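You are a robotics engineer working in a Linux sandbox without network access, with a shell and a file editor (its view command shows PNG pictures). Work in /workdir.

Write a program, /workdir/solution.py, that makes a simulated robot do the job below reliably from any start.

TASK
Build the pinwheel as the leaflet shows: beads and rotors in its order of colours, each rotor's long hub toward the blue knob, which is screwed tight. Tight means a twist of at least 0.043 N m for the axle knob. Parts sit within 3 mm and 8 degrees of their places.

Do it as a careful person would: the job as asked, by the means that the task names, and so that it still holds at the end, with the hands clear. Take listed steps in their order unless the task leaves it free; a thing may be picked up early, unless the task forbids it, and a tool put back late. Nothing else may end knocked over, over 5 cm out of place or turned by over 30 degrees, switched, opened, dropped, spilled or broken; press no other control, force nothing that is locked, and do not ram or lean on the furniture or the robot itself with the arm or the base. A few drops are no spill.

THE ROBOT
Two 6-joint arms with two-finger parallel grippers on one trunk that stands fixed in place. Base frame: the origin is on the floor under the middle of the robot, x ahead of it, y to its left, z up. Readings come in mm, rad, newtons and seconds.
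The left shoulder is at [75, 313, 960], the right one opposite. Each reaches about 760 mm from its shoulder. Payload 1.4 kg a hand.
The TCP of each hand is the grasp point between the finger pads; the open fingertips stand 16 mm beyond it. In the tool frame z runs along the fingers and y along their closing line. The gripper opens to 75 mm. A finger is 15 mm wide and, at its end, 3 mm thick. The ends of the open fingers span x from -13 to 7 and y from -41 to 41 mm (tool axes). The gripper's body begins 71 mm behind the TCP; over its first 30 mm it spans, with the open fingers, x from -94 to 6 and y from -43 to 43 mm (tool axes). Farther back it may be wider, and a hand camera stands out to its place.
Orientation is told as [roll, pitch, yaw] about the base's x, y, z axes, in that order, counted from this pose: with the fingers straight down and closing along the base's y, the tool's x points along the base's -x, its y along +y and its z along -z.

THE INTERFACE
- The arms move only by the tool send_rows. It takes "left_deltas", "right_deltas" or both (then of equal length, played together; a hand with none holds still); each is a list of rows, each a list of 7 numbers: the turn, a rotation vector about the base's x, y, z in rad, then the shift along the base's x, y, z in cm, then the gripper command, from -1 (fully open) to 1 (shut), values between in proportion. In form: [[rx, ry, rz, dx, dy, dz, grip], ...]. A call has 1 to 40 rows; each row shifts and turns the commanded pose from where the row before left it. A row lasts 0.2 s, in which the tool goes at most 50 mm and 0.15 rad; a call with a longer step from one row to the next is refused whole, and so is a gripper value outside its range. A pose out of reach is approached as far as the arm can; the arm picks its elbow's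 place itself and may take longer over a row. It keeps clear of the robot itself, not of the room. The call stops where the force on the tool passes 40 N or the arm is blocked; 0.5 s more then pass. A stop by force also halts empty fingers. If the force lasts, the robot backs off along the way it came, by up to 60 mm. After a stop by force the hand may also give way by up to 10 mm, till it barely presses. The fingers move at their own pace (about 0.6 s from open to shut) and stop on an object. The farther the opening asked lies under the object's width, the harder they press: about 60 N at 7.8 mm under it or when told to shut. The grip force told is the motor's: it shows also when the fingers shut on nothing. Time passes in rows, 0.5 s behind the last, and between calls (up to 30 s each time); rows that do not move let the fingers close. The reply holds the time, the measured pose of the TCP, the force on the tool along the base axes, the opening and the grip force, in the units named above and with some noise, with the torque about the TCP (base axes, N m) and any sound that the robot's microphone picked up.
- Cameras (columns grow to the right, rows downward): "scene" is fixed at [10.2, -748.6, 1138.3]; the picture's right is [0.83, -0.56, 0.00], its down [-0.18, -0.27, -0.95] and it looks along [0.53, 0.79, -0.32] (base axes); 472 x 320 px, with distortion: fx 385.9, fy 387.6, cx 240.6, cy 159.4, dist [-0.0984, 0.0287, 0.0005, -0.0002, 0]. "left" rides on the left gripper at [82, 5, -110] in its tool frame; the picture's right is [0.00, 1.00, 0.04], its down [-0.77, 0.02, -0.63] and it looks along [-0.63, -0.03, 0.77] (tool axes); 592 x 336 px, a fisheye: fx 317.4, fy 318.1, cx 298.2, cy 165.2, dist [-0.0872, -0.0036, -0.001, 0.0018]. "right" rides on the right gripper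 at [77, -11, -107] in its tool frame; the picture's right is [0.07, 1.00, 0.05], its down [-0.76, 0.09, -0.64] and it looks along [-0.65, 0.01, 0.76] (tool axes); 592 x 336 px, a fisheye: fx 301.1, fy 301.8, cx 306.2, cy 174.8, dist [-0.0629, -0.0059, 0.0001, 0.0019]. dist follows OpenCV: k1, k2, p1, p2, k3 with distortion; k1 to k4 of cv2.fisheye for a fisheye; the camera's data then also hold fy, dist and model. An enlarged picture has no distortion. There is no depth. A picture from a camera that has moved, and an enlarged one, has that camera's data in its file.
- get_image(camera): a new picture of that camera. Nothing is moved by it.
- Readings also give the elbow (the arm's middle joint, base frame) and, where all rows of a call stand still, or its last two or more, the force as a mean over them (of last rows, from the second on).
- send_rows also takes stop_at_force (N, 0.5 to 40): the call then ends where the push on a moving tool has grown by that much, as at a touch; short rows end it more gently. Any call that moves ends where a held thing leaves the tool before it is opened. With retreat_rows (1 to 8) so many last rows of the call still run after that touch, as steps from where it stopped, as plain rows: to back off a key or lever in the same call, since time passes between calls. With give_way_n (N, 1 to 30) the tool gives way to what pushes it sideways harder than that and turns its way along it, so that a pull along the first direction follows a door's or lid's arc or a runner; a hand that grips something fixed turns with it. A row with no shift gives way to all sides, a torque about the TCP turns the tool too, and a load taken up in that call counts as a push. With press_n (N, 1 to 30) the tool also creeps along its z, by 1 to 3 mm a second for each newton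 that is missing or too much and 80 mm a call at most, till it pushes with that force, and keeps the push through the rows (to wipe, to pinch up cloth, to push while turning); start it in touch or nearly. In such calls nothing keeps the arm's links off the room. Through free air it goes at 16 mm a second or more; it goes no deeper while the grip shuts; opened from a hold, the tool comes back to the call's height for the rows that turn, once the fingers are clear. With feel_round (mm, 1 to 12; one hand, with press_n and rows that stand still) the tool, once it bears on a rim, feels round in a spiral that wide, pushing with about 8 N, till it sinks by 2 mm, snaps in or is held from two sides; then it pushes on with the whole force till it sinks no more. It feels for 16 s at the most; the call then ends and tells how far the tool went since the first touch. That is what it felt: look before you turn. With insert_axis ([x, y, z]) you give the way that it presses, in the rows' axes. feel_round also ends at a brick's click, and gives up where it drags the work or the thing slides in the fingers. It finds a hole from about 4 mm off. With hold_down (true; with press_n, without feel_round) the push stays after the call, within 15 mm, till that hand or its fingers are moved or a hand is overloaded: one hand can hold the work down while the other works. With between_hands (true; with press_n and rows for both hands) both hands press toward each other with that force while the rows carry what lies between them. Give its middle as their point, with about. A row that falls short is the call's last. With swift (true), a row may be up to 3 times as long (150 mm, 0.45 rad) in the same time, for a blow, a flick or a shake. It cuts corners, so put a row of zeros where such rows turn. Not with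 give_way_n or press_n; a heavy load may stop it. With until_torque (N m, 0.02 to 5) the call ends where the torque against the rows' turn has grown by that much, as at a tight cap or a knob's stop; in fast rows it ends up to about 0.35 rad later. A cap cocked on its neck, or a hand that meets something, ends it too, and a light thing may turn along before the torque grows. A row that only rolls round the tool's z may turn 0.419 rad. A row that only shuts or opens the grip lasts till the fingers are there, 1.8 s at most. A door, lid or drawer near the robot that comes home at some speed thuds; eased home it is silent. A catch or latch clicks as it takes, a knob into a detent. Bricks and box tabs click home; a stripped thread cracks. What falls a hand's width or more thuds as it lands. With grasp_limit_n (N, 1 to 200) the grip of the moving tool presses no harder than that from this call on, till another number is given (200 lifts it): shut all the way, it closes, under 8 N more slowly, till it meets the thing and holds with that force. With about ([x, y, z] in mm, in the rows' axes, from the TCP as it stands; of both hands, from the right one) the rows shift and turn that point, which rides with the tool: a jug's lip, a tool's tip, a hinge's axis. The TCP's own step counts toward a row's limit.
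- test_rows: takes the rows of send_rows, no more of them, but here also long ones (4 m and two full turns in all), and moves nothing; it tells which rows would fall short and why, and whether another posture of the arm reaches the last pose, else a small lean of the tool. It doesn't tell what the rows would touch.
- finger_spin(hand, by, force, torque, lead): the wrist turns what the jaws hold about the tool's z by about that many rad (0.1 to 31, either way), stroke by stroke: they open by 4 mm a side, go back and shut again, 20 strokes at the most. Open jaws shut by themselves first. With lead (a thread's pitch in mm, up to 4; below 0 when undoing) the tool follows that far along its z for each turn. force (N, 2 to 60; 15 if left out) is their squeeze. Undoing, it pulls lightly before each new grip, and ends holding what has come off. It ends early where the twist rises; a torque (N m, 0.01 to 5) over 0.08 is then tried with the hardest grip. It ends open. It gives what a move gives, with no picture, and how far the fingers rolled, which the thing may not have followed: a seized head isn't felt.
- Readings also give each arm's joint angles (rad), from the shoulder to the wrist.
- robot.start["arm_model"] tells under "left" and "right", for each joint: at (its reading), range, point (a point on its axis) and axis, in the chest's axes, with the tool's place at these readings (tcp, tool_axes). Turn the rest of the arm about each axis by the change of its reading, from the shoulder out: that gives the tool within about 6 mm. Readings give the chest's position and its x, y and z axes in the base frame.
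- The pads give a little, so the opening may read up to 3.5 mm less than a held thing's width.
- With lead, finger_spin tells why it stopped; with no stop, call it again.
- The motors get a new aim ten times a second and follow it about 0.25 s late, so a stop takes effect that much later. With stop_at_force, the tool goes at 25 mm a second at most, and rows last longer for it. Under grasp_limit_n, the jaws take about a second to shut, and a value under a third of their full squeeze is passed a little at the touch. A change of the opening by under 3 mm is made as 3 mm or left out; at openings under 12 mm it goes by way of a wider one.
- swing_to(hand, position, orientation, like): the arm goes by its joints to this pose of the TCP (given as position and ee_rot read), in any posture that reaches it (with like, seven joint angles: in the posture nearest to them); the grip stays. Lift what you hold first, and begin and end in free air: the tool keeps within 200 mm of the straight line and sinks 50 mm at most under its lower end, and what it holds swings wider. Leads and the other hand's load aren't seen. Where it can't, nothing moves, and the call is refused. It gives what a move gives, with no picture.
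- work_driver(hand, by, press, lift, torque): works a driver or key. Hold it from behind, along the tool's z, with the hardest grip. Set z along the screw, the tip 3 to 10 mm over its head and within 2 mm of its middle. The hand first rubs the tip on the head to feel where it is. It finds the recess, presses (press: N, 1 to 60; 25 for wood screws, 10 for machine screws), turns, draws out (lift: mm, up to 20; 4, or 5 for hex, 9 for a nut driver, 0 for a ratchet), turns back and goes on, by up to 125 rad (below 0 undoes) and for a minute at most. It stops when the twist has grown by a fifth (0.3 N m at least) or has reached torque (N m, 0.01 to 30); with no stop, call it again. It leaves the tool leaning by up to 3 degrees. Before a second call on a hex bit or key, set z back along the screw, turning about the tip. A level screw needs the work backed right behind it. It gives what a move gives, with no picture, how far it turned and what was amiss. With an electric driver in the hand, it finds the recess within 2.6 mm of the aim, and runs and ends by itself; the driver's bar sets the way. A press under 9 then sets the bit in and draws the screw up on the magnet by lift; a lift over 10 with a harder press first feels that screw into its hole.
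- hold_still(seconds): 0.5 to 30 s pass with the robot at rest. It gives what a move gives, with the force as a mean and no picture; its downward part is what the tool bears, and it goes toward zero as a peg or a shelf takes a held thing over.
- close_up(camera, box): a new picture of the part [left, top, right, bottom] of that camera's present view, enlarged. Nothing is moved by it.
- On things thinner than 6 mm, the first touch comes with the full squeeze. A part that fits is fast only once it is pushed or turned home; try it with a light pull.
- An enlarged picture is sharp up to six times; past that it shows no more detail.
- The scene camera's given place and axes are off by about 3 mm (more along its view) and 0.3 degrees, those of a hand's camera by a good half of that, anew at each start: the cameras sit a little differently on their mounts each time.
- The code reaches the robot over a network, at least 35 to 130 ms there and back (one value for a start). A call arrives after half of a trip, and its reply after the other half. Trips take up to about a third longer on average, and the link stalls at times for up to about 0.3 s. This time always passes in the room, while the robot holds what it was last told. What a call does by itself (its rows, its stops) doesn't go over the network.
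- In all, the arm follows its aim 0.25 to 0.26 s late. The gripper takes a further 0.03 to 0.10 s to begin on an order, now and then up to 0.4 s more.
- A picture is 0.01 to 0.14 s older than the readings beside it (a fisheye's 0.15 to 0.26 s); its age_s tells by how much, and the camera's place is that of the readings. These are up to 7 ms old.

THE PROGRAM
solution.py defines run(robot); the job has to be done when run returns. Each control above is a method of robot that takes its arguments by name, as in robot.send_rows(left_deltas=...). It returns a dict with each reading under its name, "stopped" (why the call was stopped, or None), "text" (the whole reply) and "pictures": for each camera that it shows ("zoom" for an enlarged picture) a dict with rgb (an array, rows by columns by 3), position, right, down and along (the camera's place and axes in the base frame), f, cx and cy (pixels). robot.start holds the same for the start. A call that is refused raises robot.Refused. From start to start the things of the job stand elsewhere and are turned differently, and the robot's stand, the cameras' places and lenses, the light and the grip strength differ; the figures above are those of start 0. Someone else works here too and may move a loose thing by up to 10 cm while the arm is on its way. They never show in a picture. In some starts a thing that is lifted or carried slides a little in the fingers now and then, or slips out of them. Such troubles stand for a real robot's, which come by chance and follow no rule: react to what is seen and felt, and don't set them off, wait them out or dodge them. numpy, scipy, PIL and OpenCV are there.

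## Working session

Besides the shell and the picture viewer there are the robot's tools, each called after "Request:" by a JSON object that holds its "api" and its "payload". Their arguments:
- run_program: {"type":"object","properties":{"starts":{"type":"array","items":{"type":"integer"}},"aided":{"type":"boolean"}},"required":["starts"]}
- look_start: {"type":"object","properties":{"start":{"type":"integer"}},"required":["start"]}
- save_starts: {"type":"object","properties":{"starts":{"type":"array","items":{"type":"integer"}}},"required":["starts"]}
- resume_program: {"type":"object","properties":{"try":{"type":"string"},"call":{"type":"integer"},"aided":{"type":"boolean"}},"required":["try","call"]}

Start 0 reads:
time_s: 0.0
left_position: [237.0, 488.5, 1005.8]
left_ee_rot: [0.012, -0.005, 0.009]
left_wrist_force: [-0.8, -0.2, 0.5]
left_moment: [-0.03, -0.03, 0.0]
left_gripper_width: 75.1
left_grip_force: 0.1
left_joint angles: [-0.705, 0.065, 0.0, 1.658, 1.41, 1.576, -0.696]
left_elbow: [87.8, 324.2, 1222.9]
right_position: [258.8, -86.0, 1025.1]
right_ee_rot: [0.007, 0.0, 0.01]
right_wrist_force: [-0.5, -0.6, -0.5]
right_moment: [0.02, -0.04, 0.01]
right_gripper_width: 75.1
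right_grip_force: 0.0
right_joint angles: [0.721, 0.211, 0.0, 1.412, 1.513, 1.566, 0.71]
right_elbow: [115.9, -249.9, 1218.0]
chest position: [-0.1, -0.1, 960.0]
chest axes: [[1.0, -0.0001, 0.0], [0.0001, 1.0, 0.0], [0.0, 0.0, 1.0]]
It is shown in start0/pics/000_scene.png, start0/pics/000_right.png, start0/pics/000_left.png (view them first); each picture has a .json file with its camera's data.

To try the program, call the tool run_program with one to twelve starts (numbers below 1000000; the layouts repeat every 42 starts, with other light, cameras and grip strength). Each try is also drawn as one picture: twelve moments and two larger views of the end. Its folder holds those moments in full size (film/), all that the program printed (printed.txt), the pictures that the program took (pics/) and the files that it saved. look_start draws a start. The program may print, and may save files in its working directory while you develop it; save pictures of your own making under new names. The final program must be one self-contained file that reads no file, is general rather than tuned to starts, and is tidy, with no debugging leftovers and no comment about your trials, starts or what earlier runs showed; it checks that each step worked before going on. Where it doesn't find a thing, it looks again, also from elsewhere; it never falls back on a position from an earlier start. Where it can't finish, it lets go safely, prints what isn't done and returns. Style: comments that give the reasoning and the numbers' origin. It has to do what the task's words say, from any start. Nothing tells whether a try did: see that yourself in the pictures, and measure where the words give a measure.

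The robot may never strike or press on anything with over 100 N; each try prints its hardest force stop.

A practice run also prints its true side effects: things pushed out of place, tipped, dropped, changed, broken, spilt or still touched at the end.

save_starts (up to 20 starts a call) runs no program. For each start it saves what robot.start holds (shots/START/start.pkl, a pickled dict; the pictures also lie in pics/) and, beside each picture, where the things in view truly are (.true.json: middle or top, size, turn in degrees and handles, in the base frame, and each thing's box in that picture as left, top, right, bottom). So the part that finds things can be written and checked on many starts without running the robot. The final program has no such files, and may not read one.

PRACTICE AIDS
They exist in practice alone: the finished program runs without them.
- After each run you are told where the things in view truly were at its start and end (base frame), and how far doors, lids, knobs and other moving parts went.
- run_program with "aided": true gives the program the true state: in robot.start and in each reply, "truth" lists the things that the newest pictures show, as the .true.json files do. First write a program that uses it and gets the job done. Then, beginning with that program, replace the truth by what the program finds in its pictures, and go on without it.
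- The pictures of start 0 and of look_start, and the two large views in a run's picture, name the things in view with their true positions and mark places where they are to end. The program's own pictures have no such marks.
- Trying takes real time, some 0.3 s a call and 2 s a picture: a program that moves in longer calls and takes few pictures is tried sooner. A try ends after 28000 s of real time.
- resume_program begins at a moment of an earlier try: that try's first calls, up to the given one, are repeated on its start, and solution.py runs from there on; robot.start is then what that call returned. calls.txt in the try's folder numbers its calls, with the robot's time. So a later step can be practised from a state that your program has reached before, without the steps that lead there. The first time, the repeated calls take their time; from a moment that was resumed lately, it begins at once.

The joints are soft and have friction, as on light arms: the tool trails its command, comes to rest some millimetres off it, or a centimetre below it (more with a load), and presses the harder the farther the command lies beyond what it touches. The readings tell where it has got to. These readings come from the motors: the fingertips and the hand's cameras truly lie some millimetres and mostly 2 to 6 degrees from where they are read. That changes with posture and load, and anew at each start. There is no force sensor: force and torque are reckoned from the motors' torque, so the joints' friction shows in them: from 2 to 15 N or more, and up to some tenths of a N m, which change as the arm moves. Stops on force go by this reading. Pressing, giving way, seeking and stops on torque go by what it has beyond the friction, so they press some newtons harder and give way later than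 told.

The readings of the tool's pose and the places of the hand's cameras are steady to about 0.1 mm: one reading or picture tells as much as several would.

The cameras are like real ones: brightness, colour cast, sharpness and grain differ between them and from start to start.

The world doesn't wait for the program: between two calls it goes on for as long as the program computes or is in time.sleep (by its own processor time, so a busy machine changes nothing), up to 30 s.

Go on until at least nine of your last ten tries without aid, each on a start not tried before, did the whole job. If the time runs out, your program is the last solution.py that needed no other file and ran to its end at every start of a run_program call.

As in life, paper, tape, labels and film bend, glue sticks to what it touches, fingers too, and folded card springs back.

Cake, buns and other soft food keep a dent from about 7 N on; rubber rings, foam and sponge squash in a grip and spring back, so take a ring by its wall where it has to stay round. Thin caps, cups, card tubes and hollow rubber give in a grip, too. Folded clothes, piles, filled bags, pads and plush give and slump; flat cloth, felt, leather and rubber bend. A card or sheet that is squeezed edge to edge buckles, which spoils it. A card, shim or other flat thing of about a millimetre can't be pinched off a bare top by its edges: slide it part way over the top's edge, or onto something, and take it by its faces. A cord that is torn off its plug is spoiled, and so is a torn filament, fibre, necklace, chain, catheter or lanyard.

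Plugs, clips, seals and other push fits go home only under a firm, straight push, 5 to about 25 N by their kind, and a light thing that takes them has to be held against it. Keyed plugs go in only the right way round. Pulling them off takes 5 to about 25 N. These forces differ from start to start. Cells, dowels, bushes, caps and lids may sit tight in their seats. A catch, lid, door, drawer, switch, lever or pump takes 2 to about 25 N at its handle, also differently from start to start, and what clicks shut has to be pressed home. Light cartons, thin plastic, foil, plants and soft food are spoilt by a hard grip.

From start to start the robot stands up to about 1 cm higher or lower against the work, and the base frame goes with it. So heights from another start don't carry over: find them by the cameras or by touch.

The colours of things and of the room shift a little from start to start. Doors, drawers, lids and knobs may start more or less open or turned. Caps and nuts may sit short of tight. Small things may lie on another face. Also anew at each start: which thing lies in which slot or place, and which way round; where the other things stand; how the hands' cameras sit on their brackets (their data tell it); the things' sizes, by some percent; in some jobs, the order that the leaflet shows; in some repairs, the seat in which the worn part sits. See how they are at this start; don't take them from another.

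```bash
cd /workdir; ls -laR . | head -50; cat start0/pics/*.json; nproc; free -g; python3 -V; python3 -c "import cv2, scipy, numpy; print(cv2.__version__, scipy.__version__, numpy.__version__)"; pip list 2>/dev/null
```

```text
.:
total 16
drwxr-xr-x  4 agent agent 4096 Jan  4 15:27 .
drwxr-xr-x 22 root  root  4096 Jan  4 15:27 ..
drwxr-xr-x  2 agent agent 4096 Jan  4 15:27 pics
drwxr-xr-x  3 agent agent 4096 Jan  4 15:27 start0

./pics:
total 8
drwxr-xr-x 2 agent agent 4096 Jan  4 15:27 .
drwxr-xr-x 4 agent agent 4096 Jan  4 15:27 ..

./start0:
total 12
drwxr-xr-x 3 agent agent 4096 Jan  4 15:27 .
drwxr-xr-x 4 agent agent 4096 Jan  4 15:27 ..
drwxr-xr-x 2 agent agent 4096 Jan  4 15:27 pics

./start0/pics:
total 840
drwxr-xr-x 2 agent agent   4096 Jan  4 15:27 .
drwxr-xr-x 3 agent agent   4096 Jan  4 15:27 ..
-rw-r--r-- 1 agent agent    273 Jan  1  1970 000_left.json
-rw-r--r-- 1 agent agent 317064 Jan  1  1970 000_left.png
-rw-r--r-- 1 agent agent    271 Jan  1  1970 000_right.json
-rw-r--r-- 1 agent agent 294626 Jan  1  1970 000_right.png
-rw-r--r-- 1 agent agent    274 Jan  1  1970 000_scene.json
-rw-r--r-- 1 agent agent 224581 Jan  1  1970 000_scene.png
{"position": [154.5, 491.1, 1115.7], "right": [-0.0041, 0.9996, -0.0284], "down": [0.7702, 0.0213, 0.6374], "along": [0.6377, -0.0193, -0.77], "f": 317.4, "cx": 298.2, "cy": 165.2, "fy": 318.1, "dist": [-0.0872, -0.0036, -0.001, 0.0018], "model": "fisheye", "age_s": 0.225}{"position": [182.6, -98.5, 1132.5], "right": [-0.0844, 0.9953, -0.048], "down": [0.76, 0.0954, 0.6428], "along": [0.6444, 0.0178, -0.7645], "f": 301.1, "cx": 306.2, "cy": 174.8, "fy": 301.8, "dist": [-0.0629, -0.0059, 0.0001, 0.0019], "model": "fisheye", "age_s": 0.205}{"position": [10.2, -748.6, 1138.3], "right": [0.8315, -0.5555, 0.0], "down": [-0.1774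, -0.2656, -0.9476], "along": [0.5264, 0.7879, -0.3194], "f": 385.9, "cx": 240.6, "cy": 159.4, "fy": 387.6, "dist": [-0.0984, 0.0287, 0.0005, -0.0002, 0], "model": "radial", "age_s": 0.08}2
               total        used        free      shared  buff/cache   available
Mem:               3           0           3           0           0           3
Swap:              0           0           0
Python 3.13.15
4.12.0 1.16.1 2.3.5
```

View /workdir/start0/pics/000_scene.png

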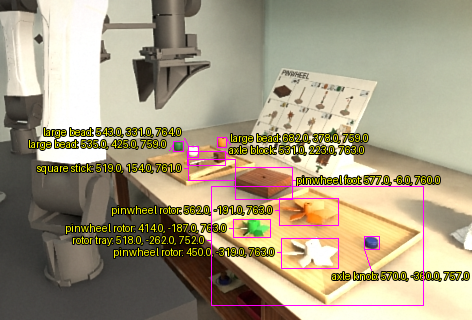

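View /workdir/start0/pics/000_right.png

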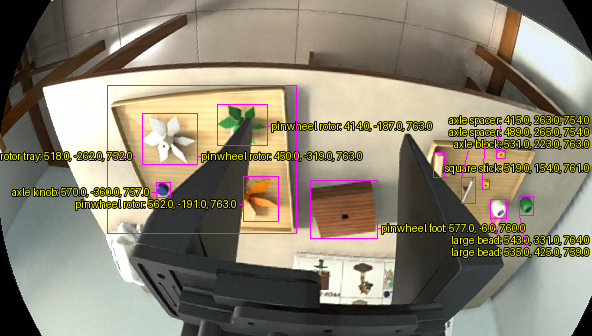

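View /workdir/start0/pics/000_left.png

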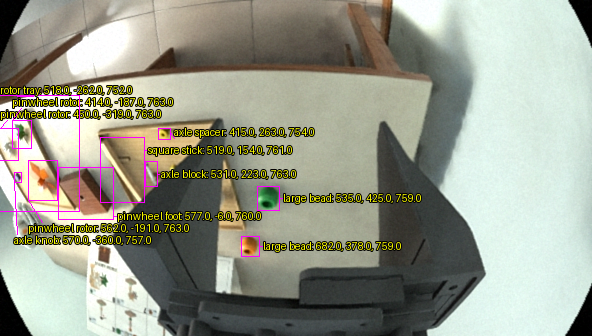

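Request:
{"api": "save_starts", "payload": {"starts": [0,1,2,3,4,5,6,7,8,9,10,11,12,13,14,15,16,17,18,19]}}

```text
shots/0: start.pkl, pics/000_scene.true.json, pics/000_right.true.json, pics/000_left.true.json
shots/1: start.pkl, pics/000_scene.true.json, pics/000_right.true.json, pics/000_left.true.json
shots/2: start.pkl, pics/000_scene.true.json, pics/000_right.true.json, pics/000_left.true.json
shots/3: start.pkl, pics/000_scene.true.json, pics/000_right.true.json, pics/000_left.true.json
shots/4: start.pkl, pics/000_scene.true.json, pics/000_right.true.json, pics/000_left.true.json
shots/5: start.pkl, pics/000_scene.true.json, pics/000_right.true.json, pics/000_left.true.json
shots/6: start.pkl, pics/000_scene.true.json, pics/000_right.true.json, pics/000_left.true.json
shots/7: start.pkl, pics/000_scene.true.json, pics/000_right.true.json, pics/000_left.true.json
shots/8: start.pkl, pics/000_scene.true.json, pics/000_right.true.json, pics/000_left.true.json
shots/9: start.pkl, pics/000_scene.true.json, pics/000_right.true.json, pics/000_left.true.json
shots/10: start.pkl, pics/000_scene.true.json, pics/000_right.true.json, pics/000_left.true.json
shots/11: start.pkl, pics/000_scene.true.json, pics/000_right.true.json, pics/000_left.true.json
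shots/12: start.pkl, pics/000_scene.true.json, pics/000_right.true.json, pics/000_left.true.json
shots/13: start.pkl, pics/000_scene.true.json, pics/000_right.true.json, pics/000_left.true.json
shots/14: start.pkl, pics/000_scene.true.json, pics/000_right.true.json, pics/000_left.true.json
shots/15: start.pkl, pics/000_scene.true.json, pics/000_right.true.json, pics/000_left.true.json
shots/16: start.pkl, pics/000_scene.true.json, pics/000_right.true.json, pics/000_left.true.json
shots/17: start.pkl, pics/000_scene.true.json, pics/000_right.true.json, pics/000_left.true.json
shots/18: start.pkl, pics/000_scene.true.json, pics/000_right.true.json, pics/000_left.true.json
shots/19: start.pkl, pics/000_scene.true.json, pics/000_right.true.json, pics/000_left.true.json
```

Request:
{"api": "look_start", "payload": {"start": 1}}

```text
time_s: 0.0
left_position: [327.1, 224.9, 970.4]
left_ee_rot: [0.005, -0.009, -0.01]
left_wrist_force: [-0.3, 0.6, -0.6]
left_moment: [0.01, -0.01, 0.01]
left_gripper_width: 74.9
left_grip_force: 0.1
left_joint angles: [0.243, 0.176, 0.0, 1.67, 1.288, 1.578, 0.232]
left_elbow: [123.9, 284.0, 1220.0]
right_position: [320.6, -93.2, 970.8]
right_ee_rot: [0.009, -0.002, 0.007]
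right_wrist_force: [-1.0, -0.9, -0.6]
right_moment: [0.03, -0.01, 0.05]
right_gripper_width: 74.9
right_grip_force: 0.0
right_joint angles: [0.593, 0.367, 0.0, 1.426, 1.342, 1.564, 0.586]
right_elbow: [155.1, -236.1, 1207.0]
chest position: [-0.0, 0.2, 960.0]
chest axes: [[1.0, 0.0, 0.0], [0.0, 1.0, 0.0], [0.0, 0.0, 1.0]]
pictures: runs/002_start1/pics/000_scene.png, runs/002_start1/pics/000_right.png, runs/002_start1/pics/000_left.png
```

```bash
cd /workdir; ls -R shots/0; cat shots/0/pics/000_scene.true.json; echo; cat shots/0/pics/000_right.true.json; echo; python3 -c "
import pickle
d=pickle.load(open('shots/0/start.pkl','rb'))
for k,v in d.items():
    if k=='pictures':
        for c,p in v.items():
            print(c,{a:(b if a!='rgb' else b.shape) for a,b in p.items()})
    else: print(k,v)
"
```

```text
shots/0:
pics
start.pkl

shots/0/pics:
000_left.json
000_left.png
000_left.true.json
000_right.json
000_right.png
000_right.true.json
000_scene.json
000_scene.png
000_scene.true.json
{"time_s": 0.0, "things": [{"name": "pinwheel foot", "centre": [577.0, -6.0, 760.0], "size": [107.0, 107.0, 31.0], "yaw": -73.0, "tilt": 0, "foot_top_z": [745.0, 776.0], "box": [235, 167, 292, 199]}, {"name": "square stick", "centre": [519.0, 154.0, 761.0], "size": [12.0, 12.0, 186.0], "yaw": 106.0, "tilt": 90, "foot_top_z": [756.0, 767.0], "box": [188, 159, 235, 180]}, {"name": "axle block", "centre": [531.0, 223.0, 763.0], "size": [25.0, 29.0, 129.0], "yaw": -85.0, "tilt": 91, "foot_top_z": [748.0, 779.0], "box": [187, 151, 225, 165]}, {"name": "pinwheel rotor", "centre": [562.0, -191.0, 763.0], "size": [135.0, 125.0, 25.0], "yaw": 127.0, "tilt": 0, "foot_top_z": [750.0, 775.0], "box": [279, 198, 338, 225]}, {"name": "large bead", "centre": [682.0, 378.0, 759.0], "size": [33.0,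 33.0, 29.0], "yaw": 26.0, "tilt": 0, "foot_top_z": [745.0, 774.0], "box": [217, 137, 226, 147]}, {"name": "pinwheel rotor", "centre": [450.0, -319.0, 763.0], "size": [106.0, 98.0, 25.0], "yaw": 27.0, "tilt": 0, "foot_top_z": [750.0, 775.0], "box": [281, 238, 338, 268]}, {"name": "large bead", "centre": [543.0, 331.0, 764.0], "size": [33.0, 33.0, 29.0], "yaw": 100.0, "tilt": 0, "foot_top_z": [749.0, 778.0], "box": [188, 146, 198, 157]}, {"name": "pinwheel rotor", "centre": [414.0, -187.0, 763.0], "size": [77.0, 71.0, 25.0], "yaw": 144.0, "tilt": 0, "foot_top_z": [750.0, 775.0], "box": [233, 219, 270, 237]}, {"name": "large bead", "centre": [535.0, 425.0, 759.0], "size": [33.0, 33.0, 29.0], "yaw": -146.0, "tilt": 0, "foot_top_z": [745.0, 774.0], "box": [173, 141, 183, 151]}, {"name": "axle spacer", "centre": [489.0, 265.0, 754.0], "size": [16.0, 16.0, 9.0], "yaw": 93.0, "tilt": 0, "foot_top_z": [749.0, 758.0]}, {"name": "axle spacer", "centre": [415.0, 263.0, 754.0], "size": [16.0, 16.0, 9.0], "yaw": 145.0, "tilt": 0, "foot_top_z": [749.0, 758.0]}, {"name": "axle knob", "centre": [570.0, -360.0, 757.0], "size": [25.0, 25.0, 14.0], "yaw": -179.0, "tilt": 0, "foot_top_z": [750.0, 763.0], "box": [364, 236, 379, 249]}, {"name": "rotor tray", "centre": [518.0, -262.0, 752.0], "size": [306.0, 306.0, 16.0], "yaw": -84.0, "tilt": 0, "foot_top_z": [744.0, 760.0], "box": [211, 186, 423, 305]}]}
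{"time_s": 0.0, "things": [{"name": "pinwheel foot", "centre": [577.0, -6.0, 760.0], "size": [107.0, 107.0, 31.0], "yaw": -73.0, "tilt": 0, "foot_top_z": [745.0, 776.0], "box": [310, 180, 377, 238]}, {"name": "square stick", "centre": [519.0, 154.0, 761.0], "size": [12.0, 12.0, 186.0], "yaw": 106.0, "tilt": 90, "foot_top_z": [756.0, 767.0], "box": [433, 152, 444, 177]}, {"name": "axle block", "centre": [531.0, 223.0, 763.0], "size": [25.0, 29.0, 129.0], "yaw": -85.0, "tilt": 91, "foot_top_z": [748.0, 779.0], "box": [461, 177, 475, 203]}, {"name": "pinwheel rotor", "centre": [562.0, -191.0, 763.0], "size": [135.0, 125.0, 25.0], "yaw": 127.0, "tilt": 0, "foot_top_z": [750.0, 775.0], "box": [243, 176, 278, 221]}, {"name": "large bead", "centre": [682.0, 378.0, 759.0], "size": [33.0, 33.0, 29.0], "yaw": 26.0, "tilt": 0, "foot_top_z": [745.0, 774.0]}, {"name": "pinwheel rotor", "centre": [450.0, -319.0, 763.0], "size": [106.0, 98.0, 25.0], "yaw": 27.0, "tilt": 0, "foot_top_z": [750.0, 775.0], "box": [142, 113, 197, 164]}, {"name": "large bead", "centre": [543.0, 331.0, 764.0], "size": [33.0, 33.0, 29.0], "yaw": 100.0, "tilt": 0, "foot_top_z": [749.0, 778.0], "box": [490, 199, 506, 218]}, {"name": "pinwheel rotor", "centre": [414.0, -187.0, 763.0], "size": [77.0, 71.0, 25.0], "yaw": 144.0, "tilt": 0, "foot_top_z": [750.0, 775.0], "box": [217, 104, 267, 145]}, {"name": "large bead", "centre": [535.0, 425.0, 759.0], "size": [33.0, 33.0, 29.0], "yaw": -146.0, "tilt": 0, "foot_top_z": [745.0, 774.0], "box": [519, 196, 533, 215]}, {"name": "axle spacer", "centre": [489.0, 265.0, 754.0], "size": [16.0, 16.0, 9.0], "yaw": 93.0, "tilt": 0, "foot_top_z": [749.0, 758.0], "box": [482, 179, 489, 189]}, {"name": "axle spacer", "centre": [415.0, 263.0, 754.0], "size": [16.0, 16.0, 9.0], "yaw":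 145.0, "tilt": 0, "foot_top_z": [749.0, 758.0], "box": [496, 150, 505, 158]}, {"name": "axle knob", "centre": [570.0, -360.0, 757.0], "size": [25.0, 25.0, 14.0], "yaw": -179.0, "tilt": 0, "foot_top_z": [750.0, 763.0], "box": [156, 182, 170, 197]}, {"name": "rotor tray", "centre": [518.0, -262.0, 752.0], "size": [306.0, 306.0, 16.0], "yaw": -84.0, "tilt": 0, "foot_top_z": [744.0, 760.0], "box": [107, 85, 296, 233]}]}
stopped None
text time_s: 0.0
left_position: [237.0, 488.5, 1005.8]
left_ee_rot: [0.012, -0.005, 0.009]
left_wrist_force: [-0.8, -0.2, 0.5]
left_moment: [-0.03, -0.03, 0.0]
left_gripper_width: 75.1
left_grip_force: 0.1
left_joint angles: [-0.705, 0.065, 0.0, 1.658, 1.41, 1.576, -0.696]
left_elbow: [87.8, 324.2, 1222.9]
right_position: [258.8, -86.0, 1025.1]
right_ee_rot: [0.007, 0.0, 0.01]
right_wrist_force: [-0.5, -0.6, -0.5]
right_moment: [0.02, -0.04, 0.01]
right_gripper_width: 75.1
right_grip_force: 0.0
right_joint angles: [0.721, 0.211, 0.0, 1.412, 1.513, 1.566, 0.71]
right_elbow: [115.9, -249.9, 1218.0]
chest position: [-0.1, -0.1, 960.0]
chest axes: [[1.0, -0.0001, 0.0], [0.0001, 1.0, 0.0], [0.0, 0.0, 1.0]]
time_s 0.0
left_position [237.0, 488.5, 1005.8]
left_ee_rot [0.012, -0.005, 0.009]
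left_wrist_force [-0.8, -0.2, 0.5]
left_moment [-0.03, -0.03, 0.0]
left_gripper_width 75.1
left_grip_force 0.1
left_joint angles [-0.705, 0.065, 0.0, 1.658, 1.41, 1.576, -0.696]
left_elbow [87.8, 324.2, 1222.9]
right_position [258.8, -86.0, 1025.1]
right_ee_rot [0.007, 0.0, 0.01]
right_wrist_force [-0.5, -0.6, -0.5]
right_moment [0.02, -0.04, 0.01]
right_gripper_width 75.1
right_grip_force 0.0
right_joint angles [0.721, 0.211, 0.0, 1.412, 1.513, 1.566, 0.71]
right_elbow [115.9, -249.9, 1218.0]
chest position [-0.1, -0.1, 960.0]
chest axes [[1.0, -0.0001, 0.0], [0.0001, 1.0, 0.0], [0.0, 0.0, 1.0]]
scene {'position': array([  10.2, -748.6, 1138.3]), 'right': array([ 0.8315, -0.5555,  0.    ]), 'down': array([-0.1774, -0.2656, -0.9476]), 'along': array([ 0.5264,  0.7879, -0.3194]), 'f': 385.9, 'cx': 240.6, 'cy': 159.4, 'fy': 387.6, 'dist': array([-0.0984,  0.0287,  0.0005, -0.0002,  0.    ]), 'model': 'radial', 'age_s': 0.08, 'rgb': (320, 472, 3)}
right {'position': array([ 182.6,  -98.5, 1132.5]), 'right': array([-0.0844,  0.9953, -0.048 ]), 'down': array([0.76  , 0.0954, 0.6428]), 'along': array([ 0.6444,  0.0178, -0.7645]), 'f': 301.1, 'cx': 306.2, 'cy': 174.8, 'fy': 301.8, 'dist': array([-0.0629, -0.0059,  0.0001,  0.0019]), 'model': 'fisheye', 'age_s': 0.205, 'rgb': (336, 592, 3)}
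left {'position': array([ 154.5,  491.1, 1115.7]), 'right': array([-0.0041,  0.9996, -0.0284]), 'down': array([0.7702, 0.0213, 0.6374]), 'along': array([ 0.6377, -0.0193, -0.77  ]), 'f': 317.4, 'cx': 298.2, 'cy': 165.2, 'fy': 318.1, 'dist': array([-0.0872, -0.0036, -0.001 ,  0.0018]), 'model': 'fisheye', 'age_s': 0.225, 'rgb': (336, 592, 3)}
arm_model {'left': {'at': [-0.70459, 0.06388, 0.0, 1.65736, 1.40953, 1.57673, -0.69621], 'range': [[-2.58309, 3.01942], [-1.53589, 2.05949], [0.0, 0.0], [0.03491, 3.05433], [-1.53589, 1.53589], [0.03491, 3.10669], [-2.05949, 2.05949]], 'point': [[60.0, 300.0, -40.9], [75.3, 312.9, 0.0], [75.3, 312.9, 0.0], [88.1, 323.9, 263.5], [279.5, 486.6, 286.0], [310.2, 512.7, 212.5], [280.3, 487.5, 176.8]], 'axis': [[0.0, 0.0, -1.0], [-0.6477, 0.7619, 0.0], [0.0, 0.0, 0.0], [-0.6477, 0.7619, 0.0], [-0.6477, 0.7619, 0.0], [0.7619, 0.6477, 0.0108], [-0.0043, -0.0115, 0.9999]], 'slides': [False, False, False, False, False, False, False], 'tcp': [236.8, 488.7, 45.6], 'tool_axes': [[-1.0, -0.0083, -0.0044], [-0.0084, 0.9999, 0.0115], [0.0043, 0.0115, -0.9999]]}, 'right': {'at': [0.72082, 0.21084, 0.0, 1.41249, 1.5139, 1.56573, 0.71087], 'range': [[-2.58309, 3.01942], [-1.53589, 2.05949], [0.0, 0.0], [0.03491, 3.05433], [-1.53589, 1.53589], [0.03491, 3.10669], [-2.05949, 2.05949]], 'point': [[60.0, -300.0, -40.9], [75.0, -286.8, 0.0], [75.0, -286.8, 0.0], [116.5, -250.3, 258.2], [302.7, -86.8, 305.2], [332.6, -60.5, 231.4], [302.9, -86.3, 195.9]], 'axis': [[0.0, 0.0, 1.0], [-0.66, 0.7513, 0.0], [0.0, 0.0, 0.0], [-0.66, 0.7513, 0.0], [-0.66, 0.7513, 0.0], [-0.7513, -0.66, -0.0044], [0.0, 0.0066, -1.0]], 'slides': [False, False, False, False, False, False, False], 'tcp': [258.9, -85.9, 64.9], 'tool_axes': [[-1.0, -0.0099, 0.0], [-0.0099, 0.9999, 0.0066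], [0.0, 0.0066, -1.0]]}}
```

View /workdir/runs/002_start1/pics/000_scene.png

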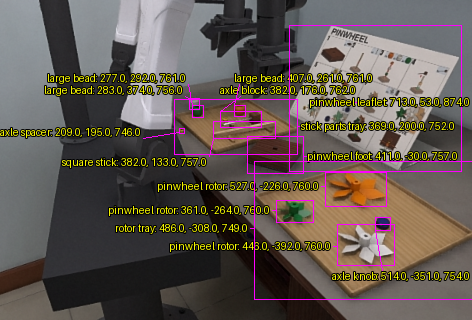

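View /workdir/runs/002_start1/pics/000_left.png

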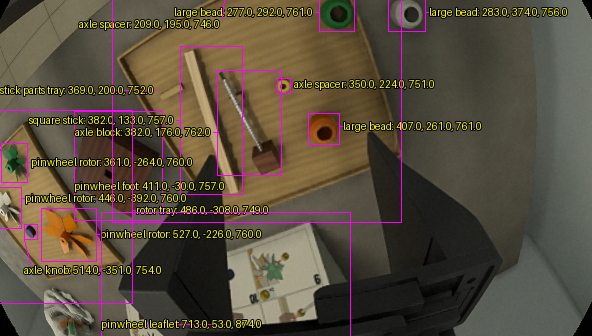

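```bash
cd /workdir; cat > solution.py <<'EOF'
import numpy as np, pickle
from PIL import Image
def run(robot):
    print(dir(robot))
    print(robot.start.get('truth'))
    for i,b in enumerate([[290,25,465,175],[290,40,370,100],[350,45,430,105],[390,55,470,115],[285,85,365,145],[345,95,425,155],[385,110,465,170],[320,165,400,215],[325,210,405,270],[170,95,250,155],[235,125,315,185]]):
        r=robot.close_up(camera='scene',box=b)
        print(r['text'], {k:(v if k!='rgb' else v.shape) for k,v in r['pictures']['zoom'].items()})
    for b in [[170,40,300,200],[230,120,300,185],[200,55,270,115],[260,65,350,155]]:
        r=robot.close_up(camera='left',box=b)
        print(r['text'], {k:(v if k!='rgb' else v.shape) for k,v in r['pictures']['zoom'].items()})
    print(r.keys(), r.get('truth'))
EOF
python3 - <<'EOF'
import json,glob
for s in range(20):
    seen={}
    for c in ['scene','left','right']:
        for t in json.load(open(f'/workdir/shots/{s}/pics/000_{c}.true.json'))['things']:
            seen[(t['name'],tuple(t['centre']))]=t
    print('start',s)
    if s<6:
      for k in sorted(seen):
        t=seen[k]; print('   ',t['name'],t['centre'],t['size'],t['yaw'],t['tilt'],t['foot_top_z'],{a:b for a,b in t.items() if a not in('name','centre','size','yaw','tilt','foot_top_z','box')})
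EOF
```

```text
start 0
    axle block [531.0, 223.0, 763.0] [25.0, 29.0, 129.0] -85.0 91 [748.0, 779.0] {}
    axle knob [570.0, -360.0, 757.0] [25.0, 25.0, 14.0] -179.0 0 [750.0, 763.0] {}
    axle spacer [415.0, 263.0, 754.0] [16.0, 16.0, 9.0] 145.0 0 [749.0, 758.0] {}
    axle spacer [489.0, 265.0, 754.0] [16.0, 16.0, 9.0] 93.0 0 [749.0, 758.0] {}
    large bead [535.0, 425.0, 759.0] [33.0, 33.0, 29.0] -146.0 0 [745.0, 774.0] {}
    large bead [543.0, 331.0, 764.0] [33.0, 33.0, 29.0] 100.0 0 [749.0, 778.0] {}
    large bead [682.0, 378.0, 759.0] [33.0, 33.0, 29.0] 26.0 0 [745.0, 774.0] {}
    pinwheel foot [577.0, -6.0, 760.0] [107.0, 107.0, 31.0] -73.0 0 [745.0, 776.0] {}
    pinwheel rotor [414.0, -187.0, 763.0] [77.0, 71.0, 25.0] 144.0 0 [750.0, 775.0] {}
    pinwheel rotor [450.0, -319.0, 763.0] [106.0, 98.0, 25.0] 27.0 0 [750.0, 775.0] {}
    pinwheel rotor [562.0, -191.0, 763.0] [135.0, 125.0, 25.0] 127.0 0 [750.0, 775.0] {}
    rotor tray [518.0, -262.0, 752.0] [306.0, 306.0, 16.0] -84.0 0 [744.0, 760.0] {}
    square stick [519.0, 154.0, 761.0] [12.0, 12.0, 186.0] 106.0 90 [756.0, 767.0] {}
start 1
    axle block [382.0, 176.0, 762.0] [26.0, 30.0, 131.0] -76.0 90 [747.0, 776.0] {}
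    axle knob [514.0, -351.0, 754.0] [26.0, 26.0, 14.0] -178.0 0 [747.0, 761.0] {}
    axle spacer [209.0, 195.0, 746.0] [16.0, 16.0, 9.0] 92.0 0 [742.0, 751.0] {}
    axle spacer [350.0, 224.0, 751.0] [16.0, 16.0, 9.0] 178.0 0 [747.0, 756.0] {}
    large bead [277.0, 292.0, 761.0] [34.0, 34.0, 30.0] 120.0 0 [747.0, 776.0] {}
    large bead [283.0, 374.0, 756.0] [34.0, 34.0, 30.0] 47.0 0 [742.0, 771.0] {}
    large bead [407.0, 261.0, 761.0] [34.0, 34.0, 30.0] -143.0 0 [747.0, 776.0] {}
    pinwheel foot [411.0, -30.0, 757.0] [108.0, 108.0, 32.0] -44.0 0 [742.0, 773.0] {}
    pinwheel leaflet [713.0, 53.0, 874.0] [420.0, 193.0, 265.0] -73.0 0 [742.0, 1007.0] {}
    pinwheel rotor [361.0, -264.0, 760.0] [78.0, 72.0, 26.0] -94.0 0 [747.0, 772.0] {}
    pinwheel rotor [446.0, -392.0, 760.0] [107.0, 99.0, 26.0] -55.0 0 [747.0, 772.0] {}
    pinwheel rotor [527.0, -226.0, 760.0] [137.0, 126.0, 26.0] 8.0 0 [747.0, 772.0] {}
    rotor tray [486.0, -308.0, 749.0] [313.0, 313.0, 15.0] -79.0 0 [742.0, 757.0] {}
    square stick [382.0, 133.0, 757.0] [12.0, 12.0, 187.0] 93.0 87 [747.0, 767.0] {}
    stick parts tray [369.0, 200.0, 752.0] [272.0, 272.0, 20.0] -76.0 0 [742.0, 762.0] {}
start 2
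    axle block [374.0, 96.0, 756.0] [25.0, 29.0, 127.0] 68.0 90 [741.0, 771.0] {}
    axle knob [612.0, -459.0, 743.0] [25.0, 25.0, 13.0] -86.0 0 [736.0, 750.0] {}
    axle spacer [232.0, 99.0, 741.0] [15.0, 15.0, 9.0] 117.0 0 [737.0, 745.0] {}
    axle spacer [264.0, 37.0, 746.0] [15.0, 15.0, 9.0] 103.0 0 [741.0, 750.0] {}
    large bead [285.0, 235.0, 756.0] [33.0, 33.0, 29.0] -42.0 0 [741.0, 770.0] {}
    large bead [355.0, 309.0, 751.0] [33.0, 33.0, 29.0] 109.0 0 [736.0, 765.0] {}
    large bead [537.0, 183.0, 751.0] [33.0, 33.0, 29.0] 170.0 0 [736.0, 765.0] {}
    pinwheel foot [418.0, -98.0, 752.0] [106.0, 106.0, 31.0] 151.0 0 [736.0, 767.0] {}
    pinwheel rotor [346.0, -308.0, 754.0] [76.0, 70.0, 25.0] -138.0 0 [742.0, 767.0] {}
    pinwheel rotor [365.0, -461.0, 754.0] [105.0, 97.0, 25.0] 108.0 0 [742.0, 767.0] {}
    pinwheel rotor [504.0, -305.0, 754.0] [133.0, 123.0, 25.0] 44.0 0 [742.0, 767.0] {}
    rotor tray [440.0, -369.0, 744.0] [286.0, 286.0, 16.0] -89.0 0 [736.0, 752.0] {}
    square stick [402.0, 34.0, 754.0] [12.0, 12.0, 183.0] 81.0 90 [748.0, 760.0] {}
    stick parts tray [380.0, 136.0, 746.0] [282.0, 282.0, 20.0] -85.0 0 [736.0, 756.0] {}
start 3
    axle block [452.0, 151.0, 768.0] [25.0, 28.0, 125.0] -109.0 89 [752.0, 783.0] {}
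    axle knob [594.0, -391.0, 758.0] [25.0, 25.0, 13.0] -38.0 0 [752.0, 765.0] {}
    axle spacer [336.0, 220.0, 756.0] [15.0, 15.0, 9.0] -6.0 0 [752.0, 760.0] {}
    axle spacer [369.0, 117.0, 756.0] [15.0, 15.0, 9.0] 68.0 0 [752.0, 760.0] {}
    large bead [359.0, 352.0, 761.0] [32.0, 32.0, 28.0] 72.0 0 [747.0, 775.0] {}
    large bead [445.0, 261.0, 766.0] [32.0, 32.0, 28.0] 139.0 0 [752.0, 780.0] {}
    large bead [580.0, 345.0, 761.0] [32.0, 32.0, 28.0] 14.0 0 [747.0, 775.0] {}
    pinwheel foot [527.0, -79.0, 762.0] [104.0, 104.0, 30.0] -138.0 0 [747.0, 777.0] {}
    pinwheel rotor [451.0, -252.0, 764.0] [75.0, 69.0, 25.0] 21.0 0 [752.0, 776.0] {}
    pinwheel rotor [509.0, -399.0, 764.0] [103.0, 95.0, 25.0] -56.0 0 [752.0, 776.0] {}
    pinwheel rotor [591.0, -259.0, 764.0] [131.0, 121.0, 25.0] -129.0 0 [752.0, 776.0] {}
    rotor tray [555.0, -328.0, 754.0] [309.0, 309.0, 15.0] -80.0 0 [747.0, 761.0] {}
    square stick [484.0, 90.0, 765.0] [11.0, 11.0, 180.0] -75.0 90 [759.0, 771.0] {}
    stick parts tray [452.0, 178.0, 757.0] [270.0, 270.0, 21.0] -70.0 0 [747.0, 768.0] {}
start 4
    axle block [470.0, 267.0, 763.0] [25.0, 29.0, 126.0] -93.0 90 [749.0, 778.0] {}
    axle knob [634.0, -292.0, 755.0] [25.0, 25.0, 13.0] -82.0 0 [749.0, 762.0] {}
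    axle spacer [363.0, 250.0, 753.0] [15.0, 15.0, 9.0] 15.0 0 [749.0, 757.0] {}
    axle spacer [364.0, 288.0, 753.0] [15.0, 15.0, 9.0] -25.0 0 [749.0, 757.0] {}
    large bead [387.0, 458.0, 758.0] [32.0, 32.0, 29.0] 19.0 0 [744.0, 772.0] {}
    large bead [477.0, 469.0, 758.0] [32.0, 32.0, 29.0] -113.0 0 [744.0, 772.0] {}
    large bead [653.0, 364.0, 758.0] [32.0, 32.0, 29.0] 50.0 0 [744.0, 772.0] {}
    pinwheel foot [524.0, 51.0, 759.0] [105.0, 105.0, 31.0] 148.0 0 [744.0, 774.0] {}
    pinwheel rotor [472.0, -254.0, 761.0] [104.0, 96.0, 25.0] 136.0 0 [749.0, 773.0] {}
    pinwheel rotor [484.0, -138.0, 761.0] [76.0, 70.0, 25.0] 148.0 0 [749.0, 773.0] {}
    pinwheel rotor [611.0, -199.0, 761.0] [132.0, 122.0, 25.0] -46.0 0 [749.0, 773.0] {}
    rotor tray [558.0, -243.0, 751.0] [300.0, 300.0, 15.0] -91.0 0 [744.0, 759.0] {}
    square stick [446.0, 201.0, 761.0] [11.0, 11.0, 181.0] 89.0 90 [756.0, 767.0] {}
    stick parts tray [465.0, 292.0, 754.0] [255.0, 255.0, 20.0] -93.0 0 [744.0, 764.0] {}
start 5
    axle block [476.0, 310.0, 755.0] [25.0, 28.0, 126.0] -80.0 90 [741.0, 769.0] {}
    axle knob [745.0, -259.0, 743.0] [25.0, 25.0, 13.0] -21.0 0 [736.0, 749.0] {}
    axle spacer [383.0, 347.0, 745.0] [15.0, 15.0, 9.0] -131.0 0 [741.0, 749.0] {}
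    axle spacer [395.0, 279.0, 745.0] [15.0, 15.0, 9.0] -42.0 0 [741.0, 749.0] {}
    large bead [348.0, 496.0, 750.0] [32.0, 32.0, 28.0] 144.0 0 [736.0, 765.0] {}
    large bead [428.0, 506.0, 750.0] [32.0, 32.0, 28.0] 77.0 0 [736.0, 765.0] {}
    large bead [541.0, 414.0, 755.0] [32.0, 32.0, 28.0] -31.0 0 [741.0, 769.0] {}
    pinwheel foot [485.0, 85.0, 751.0] [104.0, 104.0, 30.0] -21.0 0 [736.0, 766.0] {}
    pinwheel rotor [414.0, -131.0, 754.0] [75.0, 69.0, 25.0] -108.0 0 [741.0, 766.0] {}
    pinwheel rotor [446.0, -262.0, 754.0] [103.0, 95.0, 25.0] -19.0 0 [741.0, 766.0] {}
    pinwheel rotor [562.0, -120.0, 754.0] [131.0, 122.0, 25.0] -2.0 0 [741.0, 766.0] {}
    rotor tray [537.0, -202.0, 744.0] [306.0, 306.0, 16.0] -76.0 0 [736.0, 752.0] {}
    square stick [477.0, 258.0, 753.0] [11.0, 11.0, 180.0] -81.0 90 [748.0, 759.0] {}
    stick parts tray [465.0, 334.0, 746.0] [258.0, 258.0, 19.0] -80.0 0 [736.0, 755.0] {}
start 6
start 7
start 8
start 9
start 10
start 11
start 12
start 13
start 14
start 15
start 16
start 17
start 18
start 19
```

Request:
{"api": "run_program", "payload": {"starts": [1], "aided": true}}

```text
start 1: the program ran to its end; ended at 1 s after 15 calls; force stops 0; side effects: none; picture: runs/003_start1/film.png
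truly, at the start (base frame, mm): pinwheel foot middle [411.0, -30.0, 757.0], turned -44.0 degrees; square stick middle [382.0, 133.0, 757.0], turned 93.0 degrees; axle block middle [382.0, 176.0, 762.0], turned -76.0 degrees; pinwheel rotor middle [527.0, -226.0, 760.0], turned 8.0 degrees; large bead middle [407.0, 261.0, 761.0], turned -143.0 degrees; pinwheel rotor middle [446.0, -392.0, 760.0], turned -55.0 degrees; large bead middle [283.0, 374.0, 756.0], turned 47.0 degrees; pinwheel rotor middle [361.0, -264.0, 760.0], turned -94.0 degrees; large bead middle [277.0, 292.0, 761.0], turned 120.0 degrees; axle spacer middle [209.0, 195.0, 746.0], turned 92.0 degrees; axle spacer middle [350.0, 224.0, 751.0], turned 178.0 degrees; axle knob middle [514.0, -351.0, 754.0], turned -178.0 degrees; stick parts tray middle [369.0, 200.0, 752.0], turned -76.0 degrees; rotor tray middle [486.0, -308.0, 749.0], turned -79.0 degrees; pinwheel leaflet middle [713.0, 53.0, 874.0], turned -73.0 degrees
truly, at the end (base frame, mm): pinwheel foot middle [411.0, -30.0, 757.0], turned -44.0 degrees; square stick middle [382.0, 133.0, 757.0], turned 93.0 degrees; axle block middle [382.0, 176.0, 762.0], turned -76.0 degrees; pinwheel rotor middle [527.0, -226.0, 760.0], turned 8.0 degrees; large bead middle [407.0, 261.0, 761.0], turned -143.0 degrees; pinwheel rotor middle [446.0, -392.0, 760.0], turned -55.0 degrees; large bead middle [283.0, 374.0, 756.0], turned 47.0 degrees; pinwheel rotor middle [361.0, -264.0, 760.0], turned -94.0 degrees; large bead middle [277.0, 292.0, 761.0], turned 120.0 degrees; axle spacer middle [209.0, 195.0, 746.0], turned 92.0 degrees; axle spacer middle [350.0, 224.0, 751.0], turned 178.0 degrees; axle knob middle [514.0, -351.0, 754.0],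 turned -178.0 degrees; stick parts tray middle [369.0, 200.0, 752.0], turned -76.0 degrees; rotor tray middle [486.0, -308.0, 749.0], turned -79.0 degrees; pinwheel leaflet middle [713.0, 53.0, 874.0], turned -73.0 degrees
position': array([ 248.3,  227.1, 1078.8]), 'right': array([0.1383, 0.9878, 0.0716]), 'down': array([ 0.8128, -0.1545,  0.5616]), 'along': array([ 0.5659, -0.0195, -0.8243]), 'f': 1909.3, 'cx': 232.7, 'cy': 624.2, 'age_s': 0.245, 'rgb': (592, 592, 3)}
dict_keys(['stopped', 'text', '6.27 times; it has an f, cx and cy of its own', 'truth', 'pictures']) [{'name': 'pinwheel foot', 'centre': [411.0, -30.0, 757.0], 'size': [108.0, 108.0, 32.0], 'yaw': -44.0, 'tilt': 0, 'foot_top_z': [742.0, 773.0]}, {'name': 'square stick', 'centre': [382.0, 133.0, 757.0], 'size': [12.0, 12.0, 187.0], 'yaw': 93.0, 'tilt': 87, 'foot_top_z': [747.0, 767.0]}, {'name': 'axle block', 'centre': [382.0, 176.0, 762.0], 'size': [26.0, 30.0, 131.0], 'yaw': -76.0, 'tilt': 90, 'foot_top_z': [747.0, 776.0]}, {'name': 'pinwheel rotor', 'centre': [527.0, -226.0, 760.0], 'size': [137.0, 126.0, 26.0], 'yaw': 8.0, 'tilt': 0, 'foot_top_z': [747.0, 772.0]}, {'name': 'large bead', 'centre': [407.0, 261.0, 761.0], 'size': [34.0, 34.0, 30.0], 'yaw': -143.0, 'tilt': 0, 'foot_top_z': [747.0, 776.0]}, {'name': 'pinwheel rotor', 'centre': [446.0, -392.0, 760.0], 'size': [107.0, 99.0, 26.0], 'yaw': -55.0, 'tilt': 0, 'foot_top_z': [747.0, 772.0]}, {'name': 'large bead', 'centre': [283.0, 374.0, 756.0], 'size': [34.0, 34.0, 30.0], 'yaw': 47.0, 'tilt': 0, 'foot_top_z': [742.0, 771.0]}, {'name': 'pinwheel rotor', 'centre': [361.0, -264.0, 760.0], 'size': [78.0, 72.0, 26.0], 'yaw': -94.0, 'tilt': 0, 'foot_top_z': [747.0, 772.0]}, {'name': 'large bead', 'centre': [277.0, 292.0, 761.0], 'size': [34.0, 34.0,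 30.0], 'yaw': 120.0, 'tilt': 0, 'foot_top_z': [747.0, 776.0]}, {'name': 'axle spacer', 'centre': [209.0, 195.0, 746.0], 'size': [16.0, 16.0, 9.0], 'yaw': 92.0, 'tilt': 0, 'foot_top_z': [742.0, 751.0]}, {'name': 'axle spacer', 'centre': [350.0, 224.0, 751.0], 'size': [16.0, 16.0, 9.0], 'yaw': 178.0, 'tilt': 0, 'foot_top_z': [747.0, 756.0]}, {'name': 'axle knob', 'centre': [514.0, -351.0, 754.0], 'size': [26.0, 26.0, 14.0], 'yaw': -178.0, 'tilt': 0, 'foot_top_z': [747.0, 761.0]}, {'name': 'stick parts tray', 'centre': [369.0, 200.0, 752.0], 'size': [272.0, 272.0, 20.0], 'yaw': -76.0, 'tilt': 0, 'foot_top_z': [742.0, 762.0]}, {'name': 'rotor tray', 'centre': [486.0, -308.0, 749.0], 'size': [313.0, 313.0, 15.0], 'yaw': -79.0, 'tilt': 0, 'foot_top_z': [742.0, 757.0]}, {'name': 'pinwheel leaflet', 'centre': [713.0, 53.0, 874.0], 'size': [420.0, 193.0, 265.0], 'yaw': -73.0, 'tilt': 0, 'foot_top_z': [742.0, 1007.0]}]
```

```bash
cd /workdir; ls runs/003_start1 runs/003_start1/*/; head -c 3500 runs/003_start1/printed.txt | cut -c1-700; cat runs/003_start1/calls.txt | head -5
```

```text
runs/003_start1:
calls.txt
film
film.png
pics
printed.txt
solution.py

runs/003_start1/film/:
00_0s.png
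01_0s.png
02_0s.png
03_0s.png
04_0s.png
05_0s.png
06_1s.png
07_1s.png
08_1s.png
09_1s.png
10_1s.png
11_1s.png

runs/003_start1/pics/:
000_left.json
000_left.png
000_right.json
000_right.png
000_scene.json
000_scene.png
001_zoom.json
001_zoom.png
002_zoom.json
002_zoom.png
003_zoom.json
003_zoom.png
004_zoom.json
004_zoom.png
005_zoom.json
005_zoom.png
006_zoom.json
006_zoom.png
007_zoom.json
007_zoom.png
008_zoom.json
008_zoom.png
009_zoom.json
009_zoom.png
010_zoom.json
010_zoom.png
011_zoom.json
011_zoom.png
012_zoom.json
012_zoom.png
013_zoom.json
013_zoom.png
014_zoom.json
014_zoom.png
015_zoom.json
015_zoom.png
['Refused', '__class__', '__copy__', '__deepcopy__', '__delattr__', '__dict__', '__dir__', '__doc__', '__eq__', '__firstlineno__', '__format__', '__ge__', '__getattr__', '__getattribute__', '__getstate__', '__gt__', '__hash__', '__init__', '__init_subclass__', '__le__', '__lt__', '__module__', '__ne__', '__new__', '__reduce__', '__reduce_ex__', '__repr__', '__setattr__', '__sizeof__', '__static_attributes__', '__str__', '__subclasshook__', '__weakref__', '_answer', '_n', 'start']
[{'name': 'pinwheel foot', 'centre': [411.0, -30.0, 757.0], 'size': [108.0, 108.0, 32.0], 'yaw': -44.0, 'tilt': 0, 'foot_top_z': [742.0, 773.0]}, {'name': 'square stick', 'centre': [382.0, 133.0, 757.0], 'size': [12.0, 12.0, 187.0], 'yaw': 93.0, 'tilt': 87, 'foot_top_z': [747.0, 767.0]}, {'name': 'axle block', 'centre': [382.0, 176.0, 762.0], 'size': [26.0, 30.0, 131.0], 'yaw': -76.0, 'tilt': 90, 'foot_top_z': [747.0, 776.0]}, {'name': 'pinwheel rotor', 'centre': [527.0, -226.0, 760.0], 'size': [137.0, 126.0, 26.0], 'yaw': 8.0, 'tilt': 0, 'foot_top_z': [747.0, 772.0]}, {'name': 'large bead', 'centre': [407.0, 261.0, 761.0], 'size': [34.0, 34.0, 30.0], 'yaw': -143.0, 'tilt': 0, 'foot_top_z':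 
2.07 times; it has an f, cx and cy of its own {'position': array([  56.3, -862. , 1250.4]), 'right': array([ 0.9577, -0.2876,  0.    ]), 'down': array([-0.1405, -0.4678, -0.8726]), 'along': array([ 0.251 ,  0.8357, -0.4884]), 'f': 830.1, 'cx': -46.7, 'cy': 280.8, 'age_s': 0.047, 'rgb': (319, 472, 3)}
5.20 times; it has an f, cx and cy of its own {'position': array([  56.3, -862. , 1250.4]), 'right': array([ 0.9577, -0.2876,  0.    ]), 'down': array([-0.1405, -0.4678, -0.8726]), 'along': array([ 0.251 ,  0.8357, -0.4884]), 'f': 2086.6, 'cx': -259.0, 'cy': 615.7, 'age_s': 0.03, 'rgb': (319, 472, 3)}
5.15 times; it has an f, cx and cy of its own {'position': array([  56.3, -862. , 1250.4]), 'right': array([ 0.9577, -0.2876,  0.    ]), 'down': array([-0.1405, -0.4678, -0.8726]), 'along': array([ 0.251 ,  0.8357, -0.4884]), 'f': 2066.7, 'cx': -570.6, 'cy': 588.
1 0.0 s close_up
2 0.1 s close_up
3 0.1 s close_up
4 0.2 s close_up
5 0.2 s close_up
```

View /workdir/runs/003_start1/film.png

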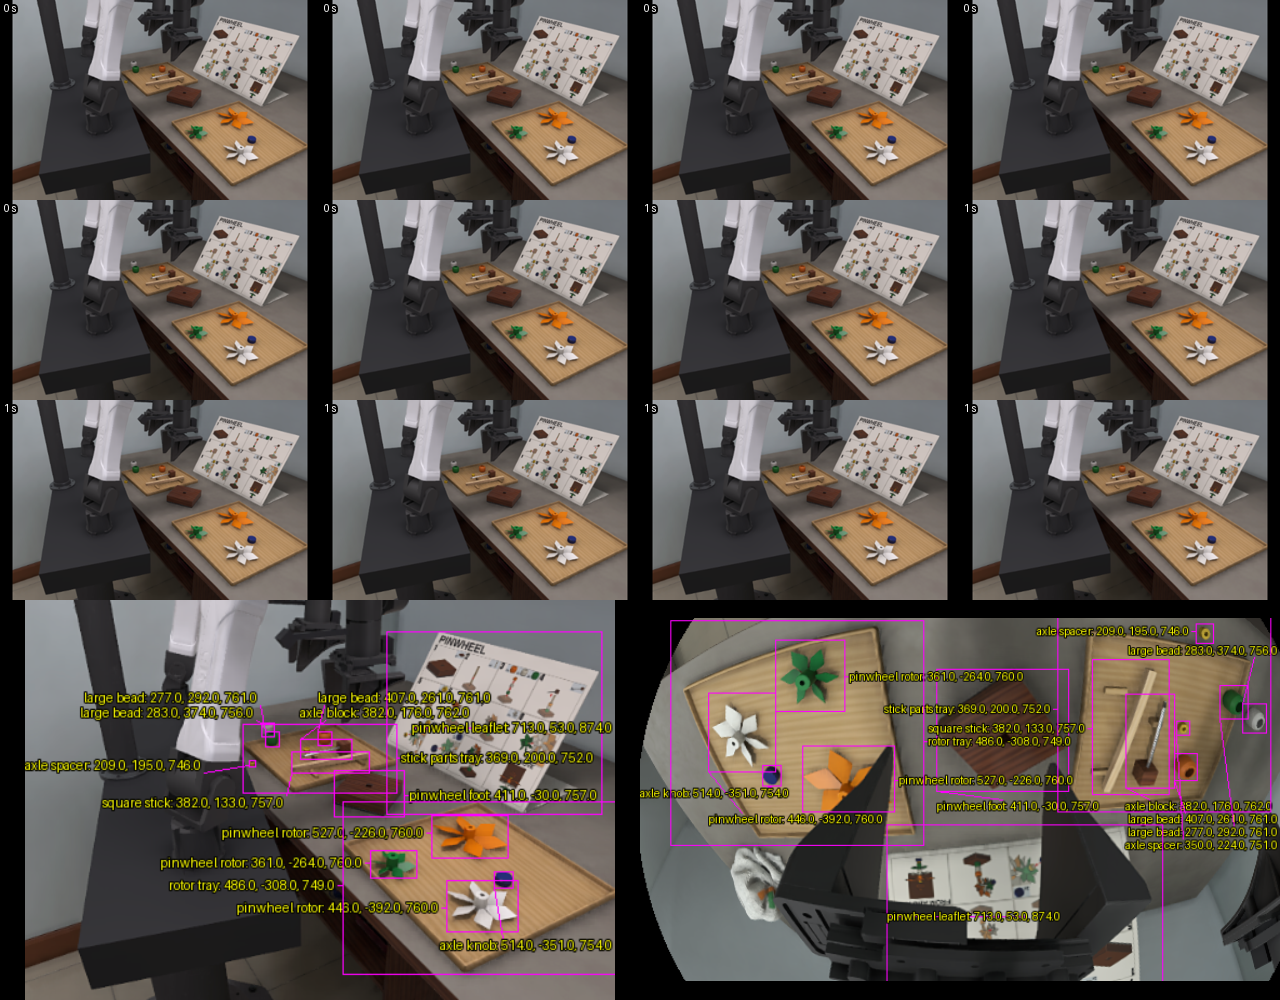

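```bash
cd /workdir; mkdir -p tools v; cat > tools/mont.py <<'EOF'
import sys
from PIL import Image, ImageDraw
def mont(files,out,cols=3,scale=1.0,label=True):
    ims=[Image.open(f).convert('RGB') if isinstance(f,str) else Image.fromarray(f) for f in files]
    ims=[i.resize((int(i.width*scale),int(i.height*scale)),Image.LANCZOS) for i in ims]
    w=max(i.width for i in ims);h=max(i.height for i in ims)
    rows=(len(ims)+cols-1)//cols
    M=Image.new('RGB',(w*min(cols,len(ims)),h*rows))
    for k,i in enumerate(ims):
        if label and isinstance(files[k],str):
            ImageDraw.Draw(i).text((2,2),files[k].split('/')[-1],fill=(255,0,255))
        M.paste(i,((k%cols)*w,(k//cols)*h))
    M.save(out)
if __name__=='__main__':
    mont(sys.argv[4:],sys.argv[1],int(sys.argv[2]),float(sys.argv[3]))
EOF
P=runs/003_start1/pics; python3 tools/mont.py v/a.png 3 1.3 $P/00[2-7]_zoom.png; python3 tools/mont.py v/b.png 2 1.3 $P/00[89]_zoom.png $P/01[01]_zoom.png;  python3 tools/mont.py v/c.png 2 1 $P/01[2-5]_zoom.png
```

```text
(no output)
```

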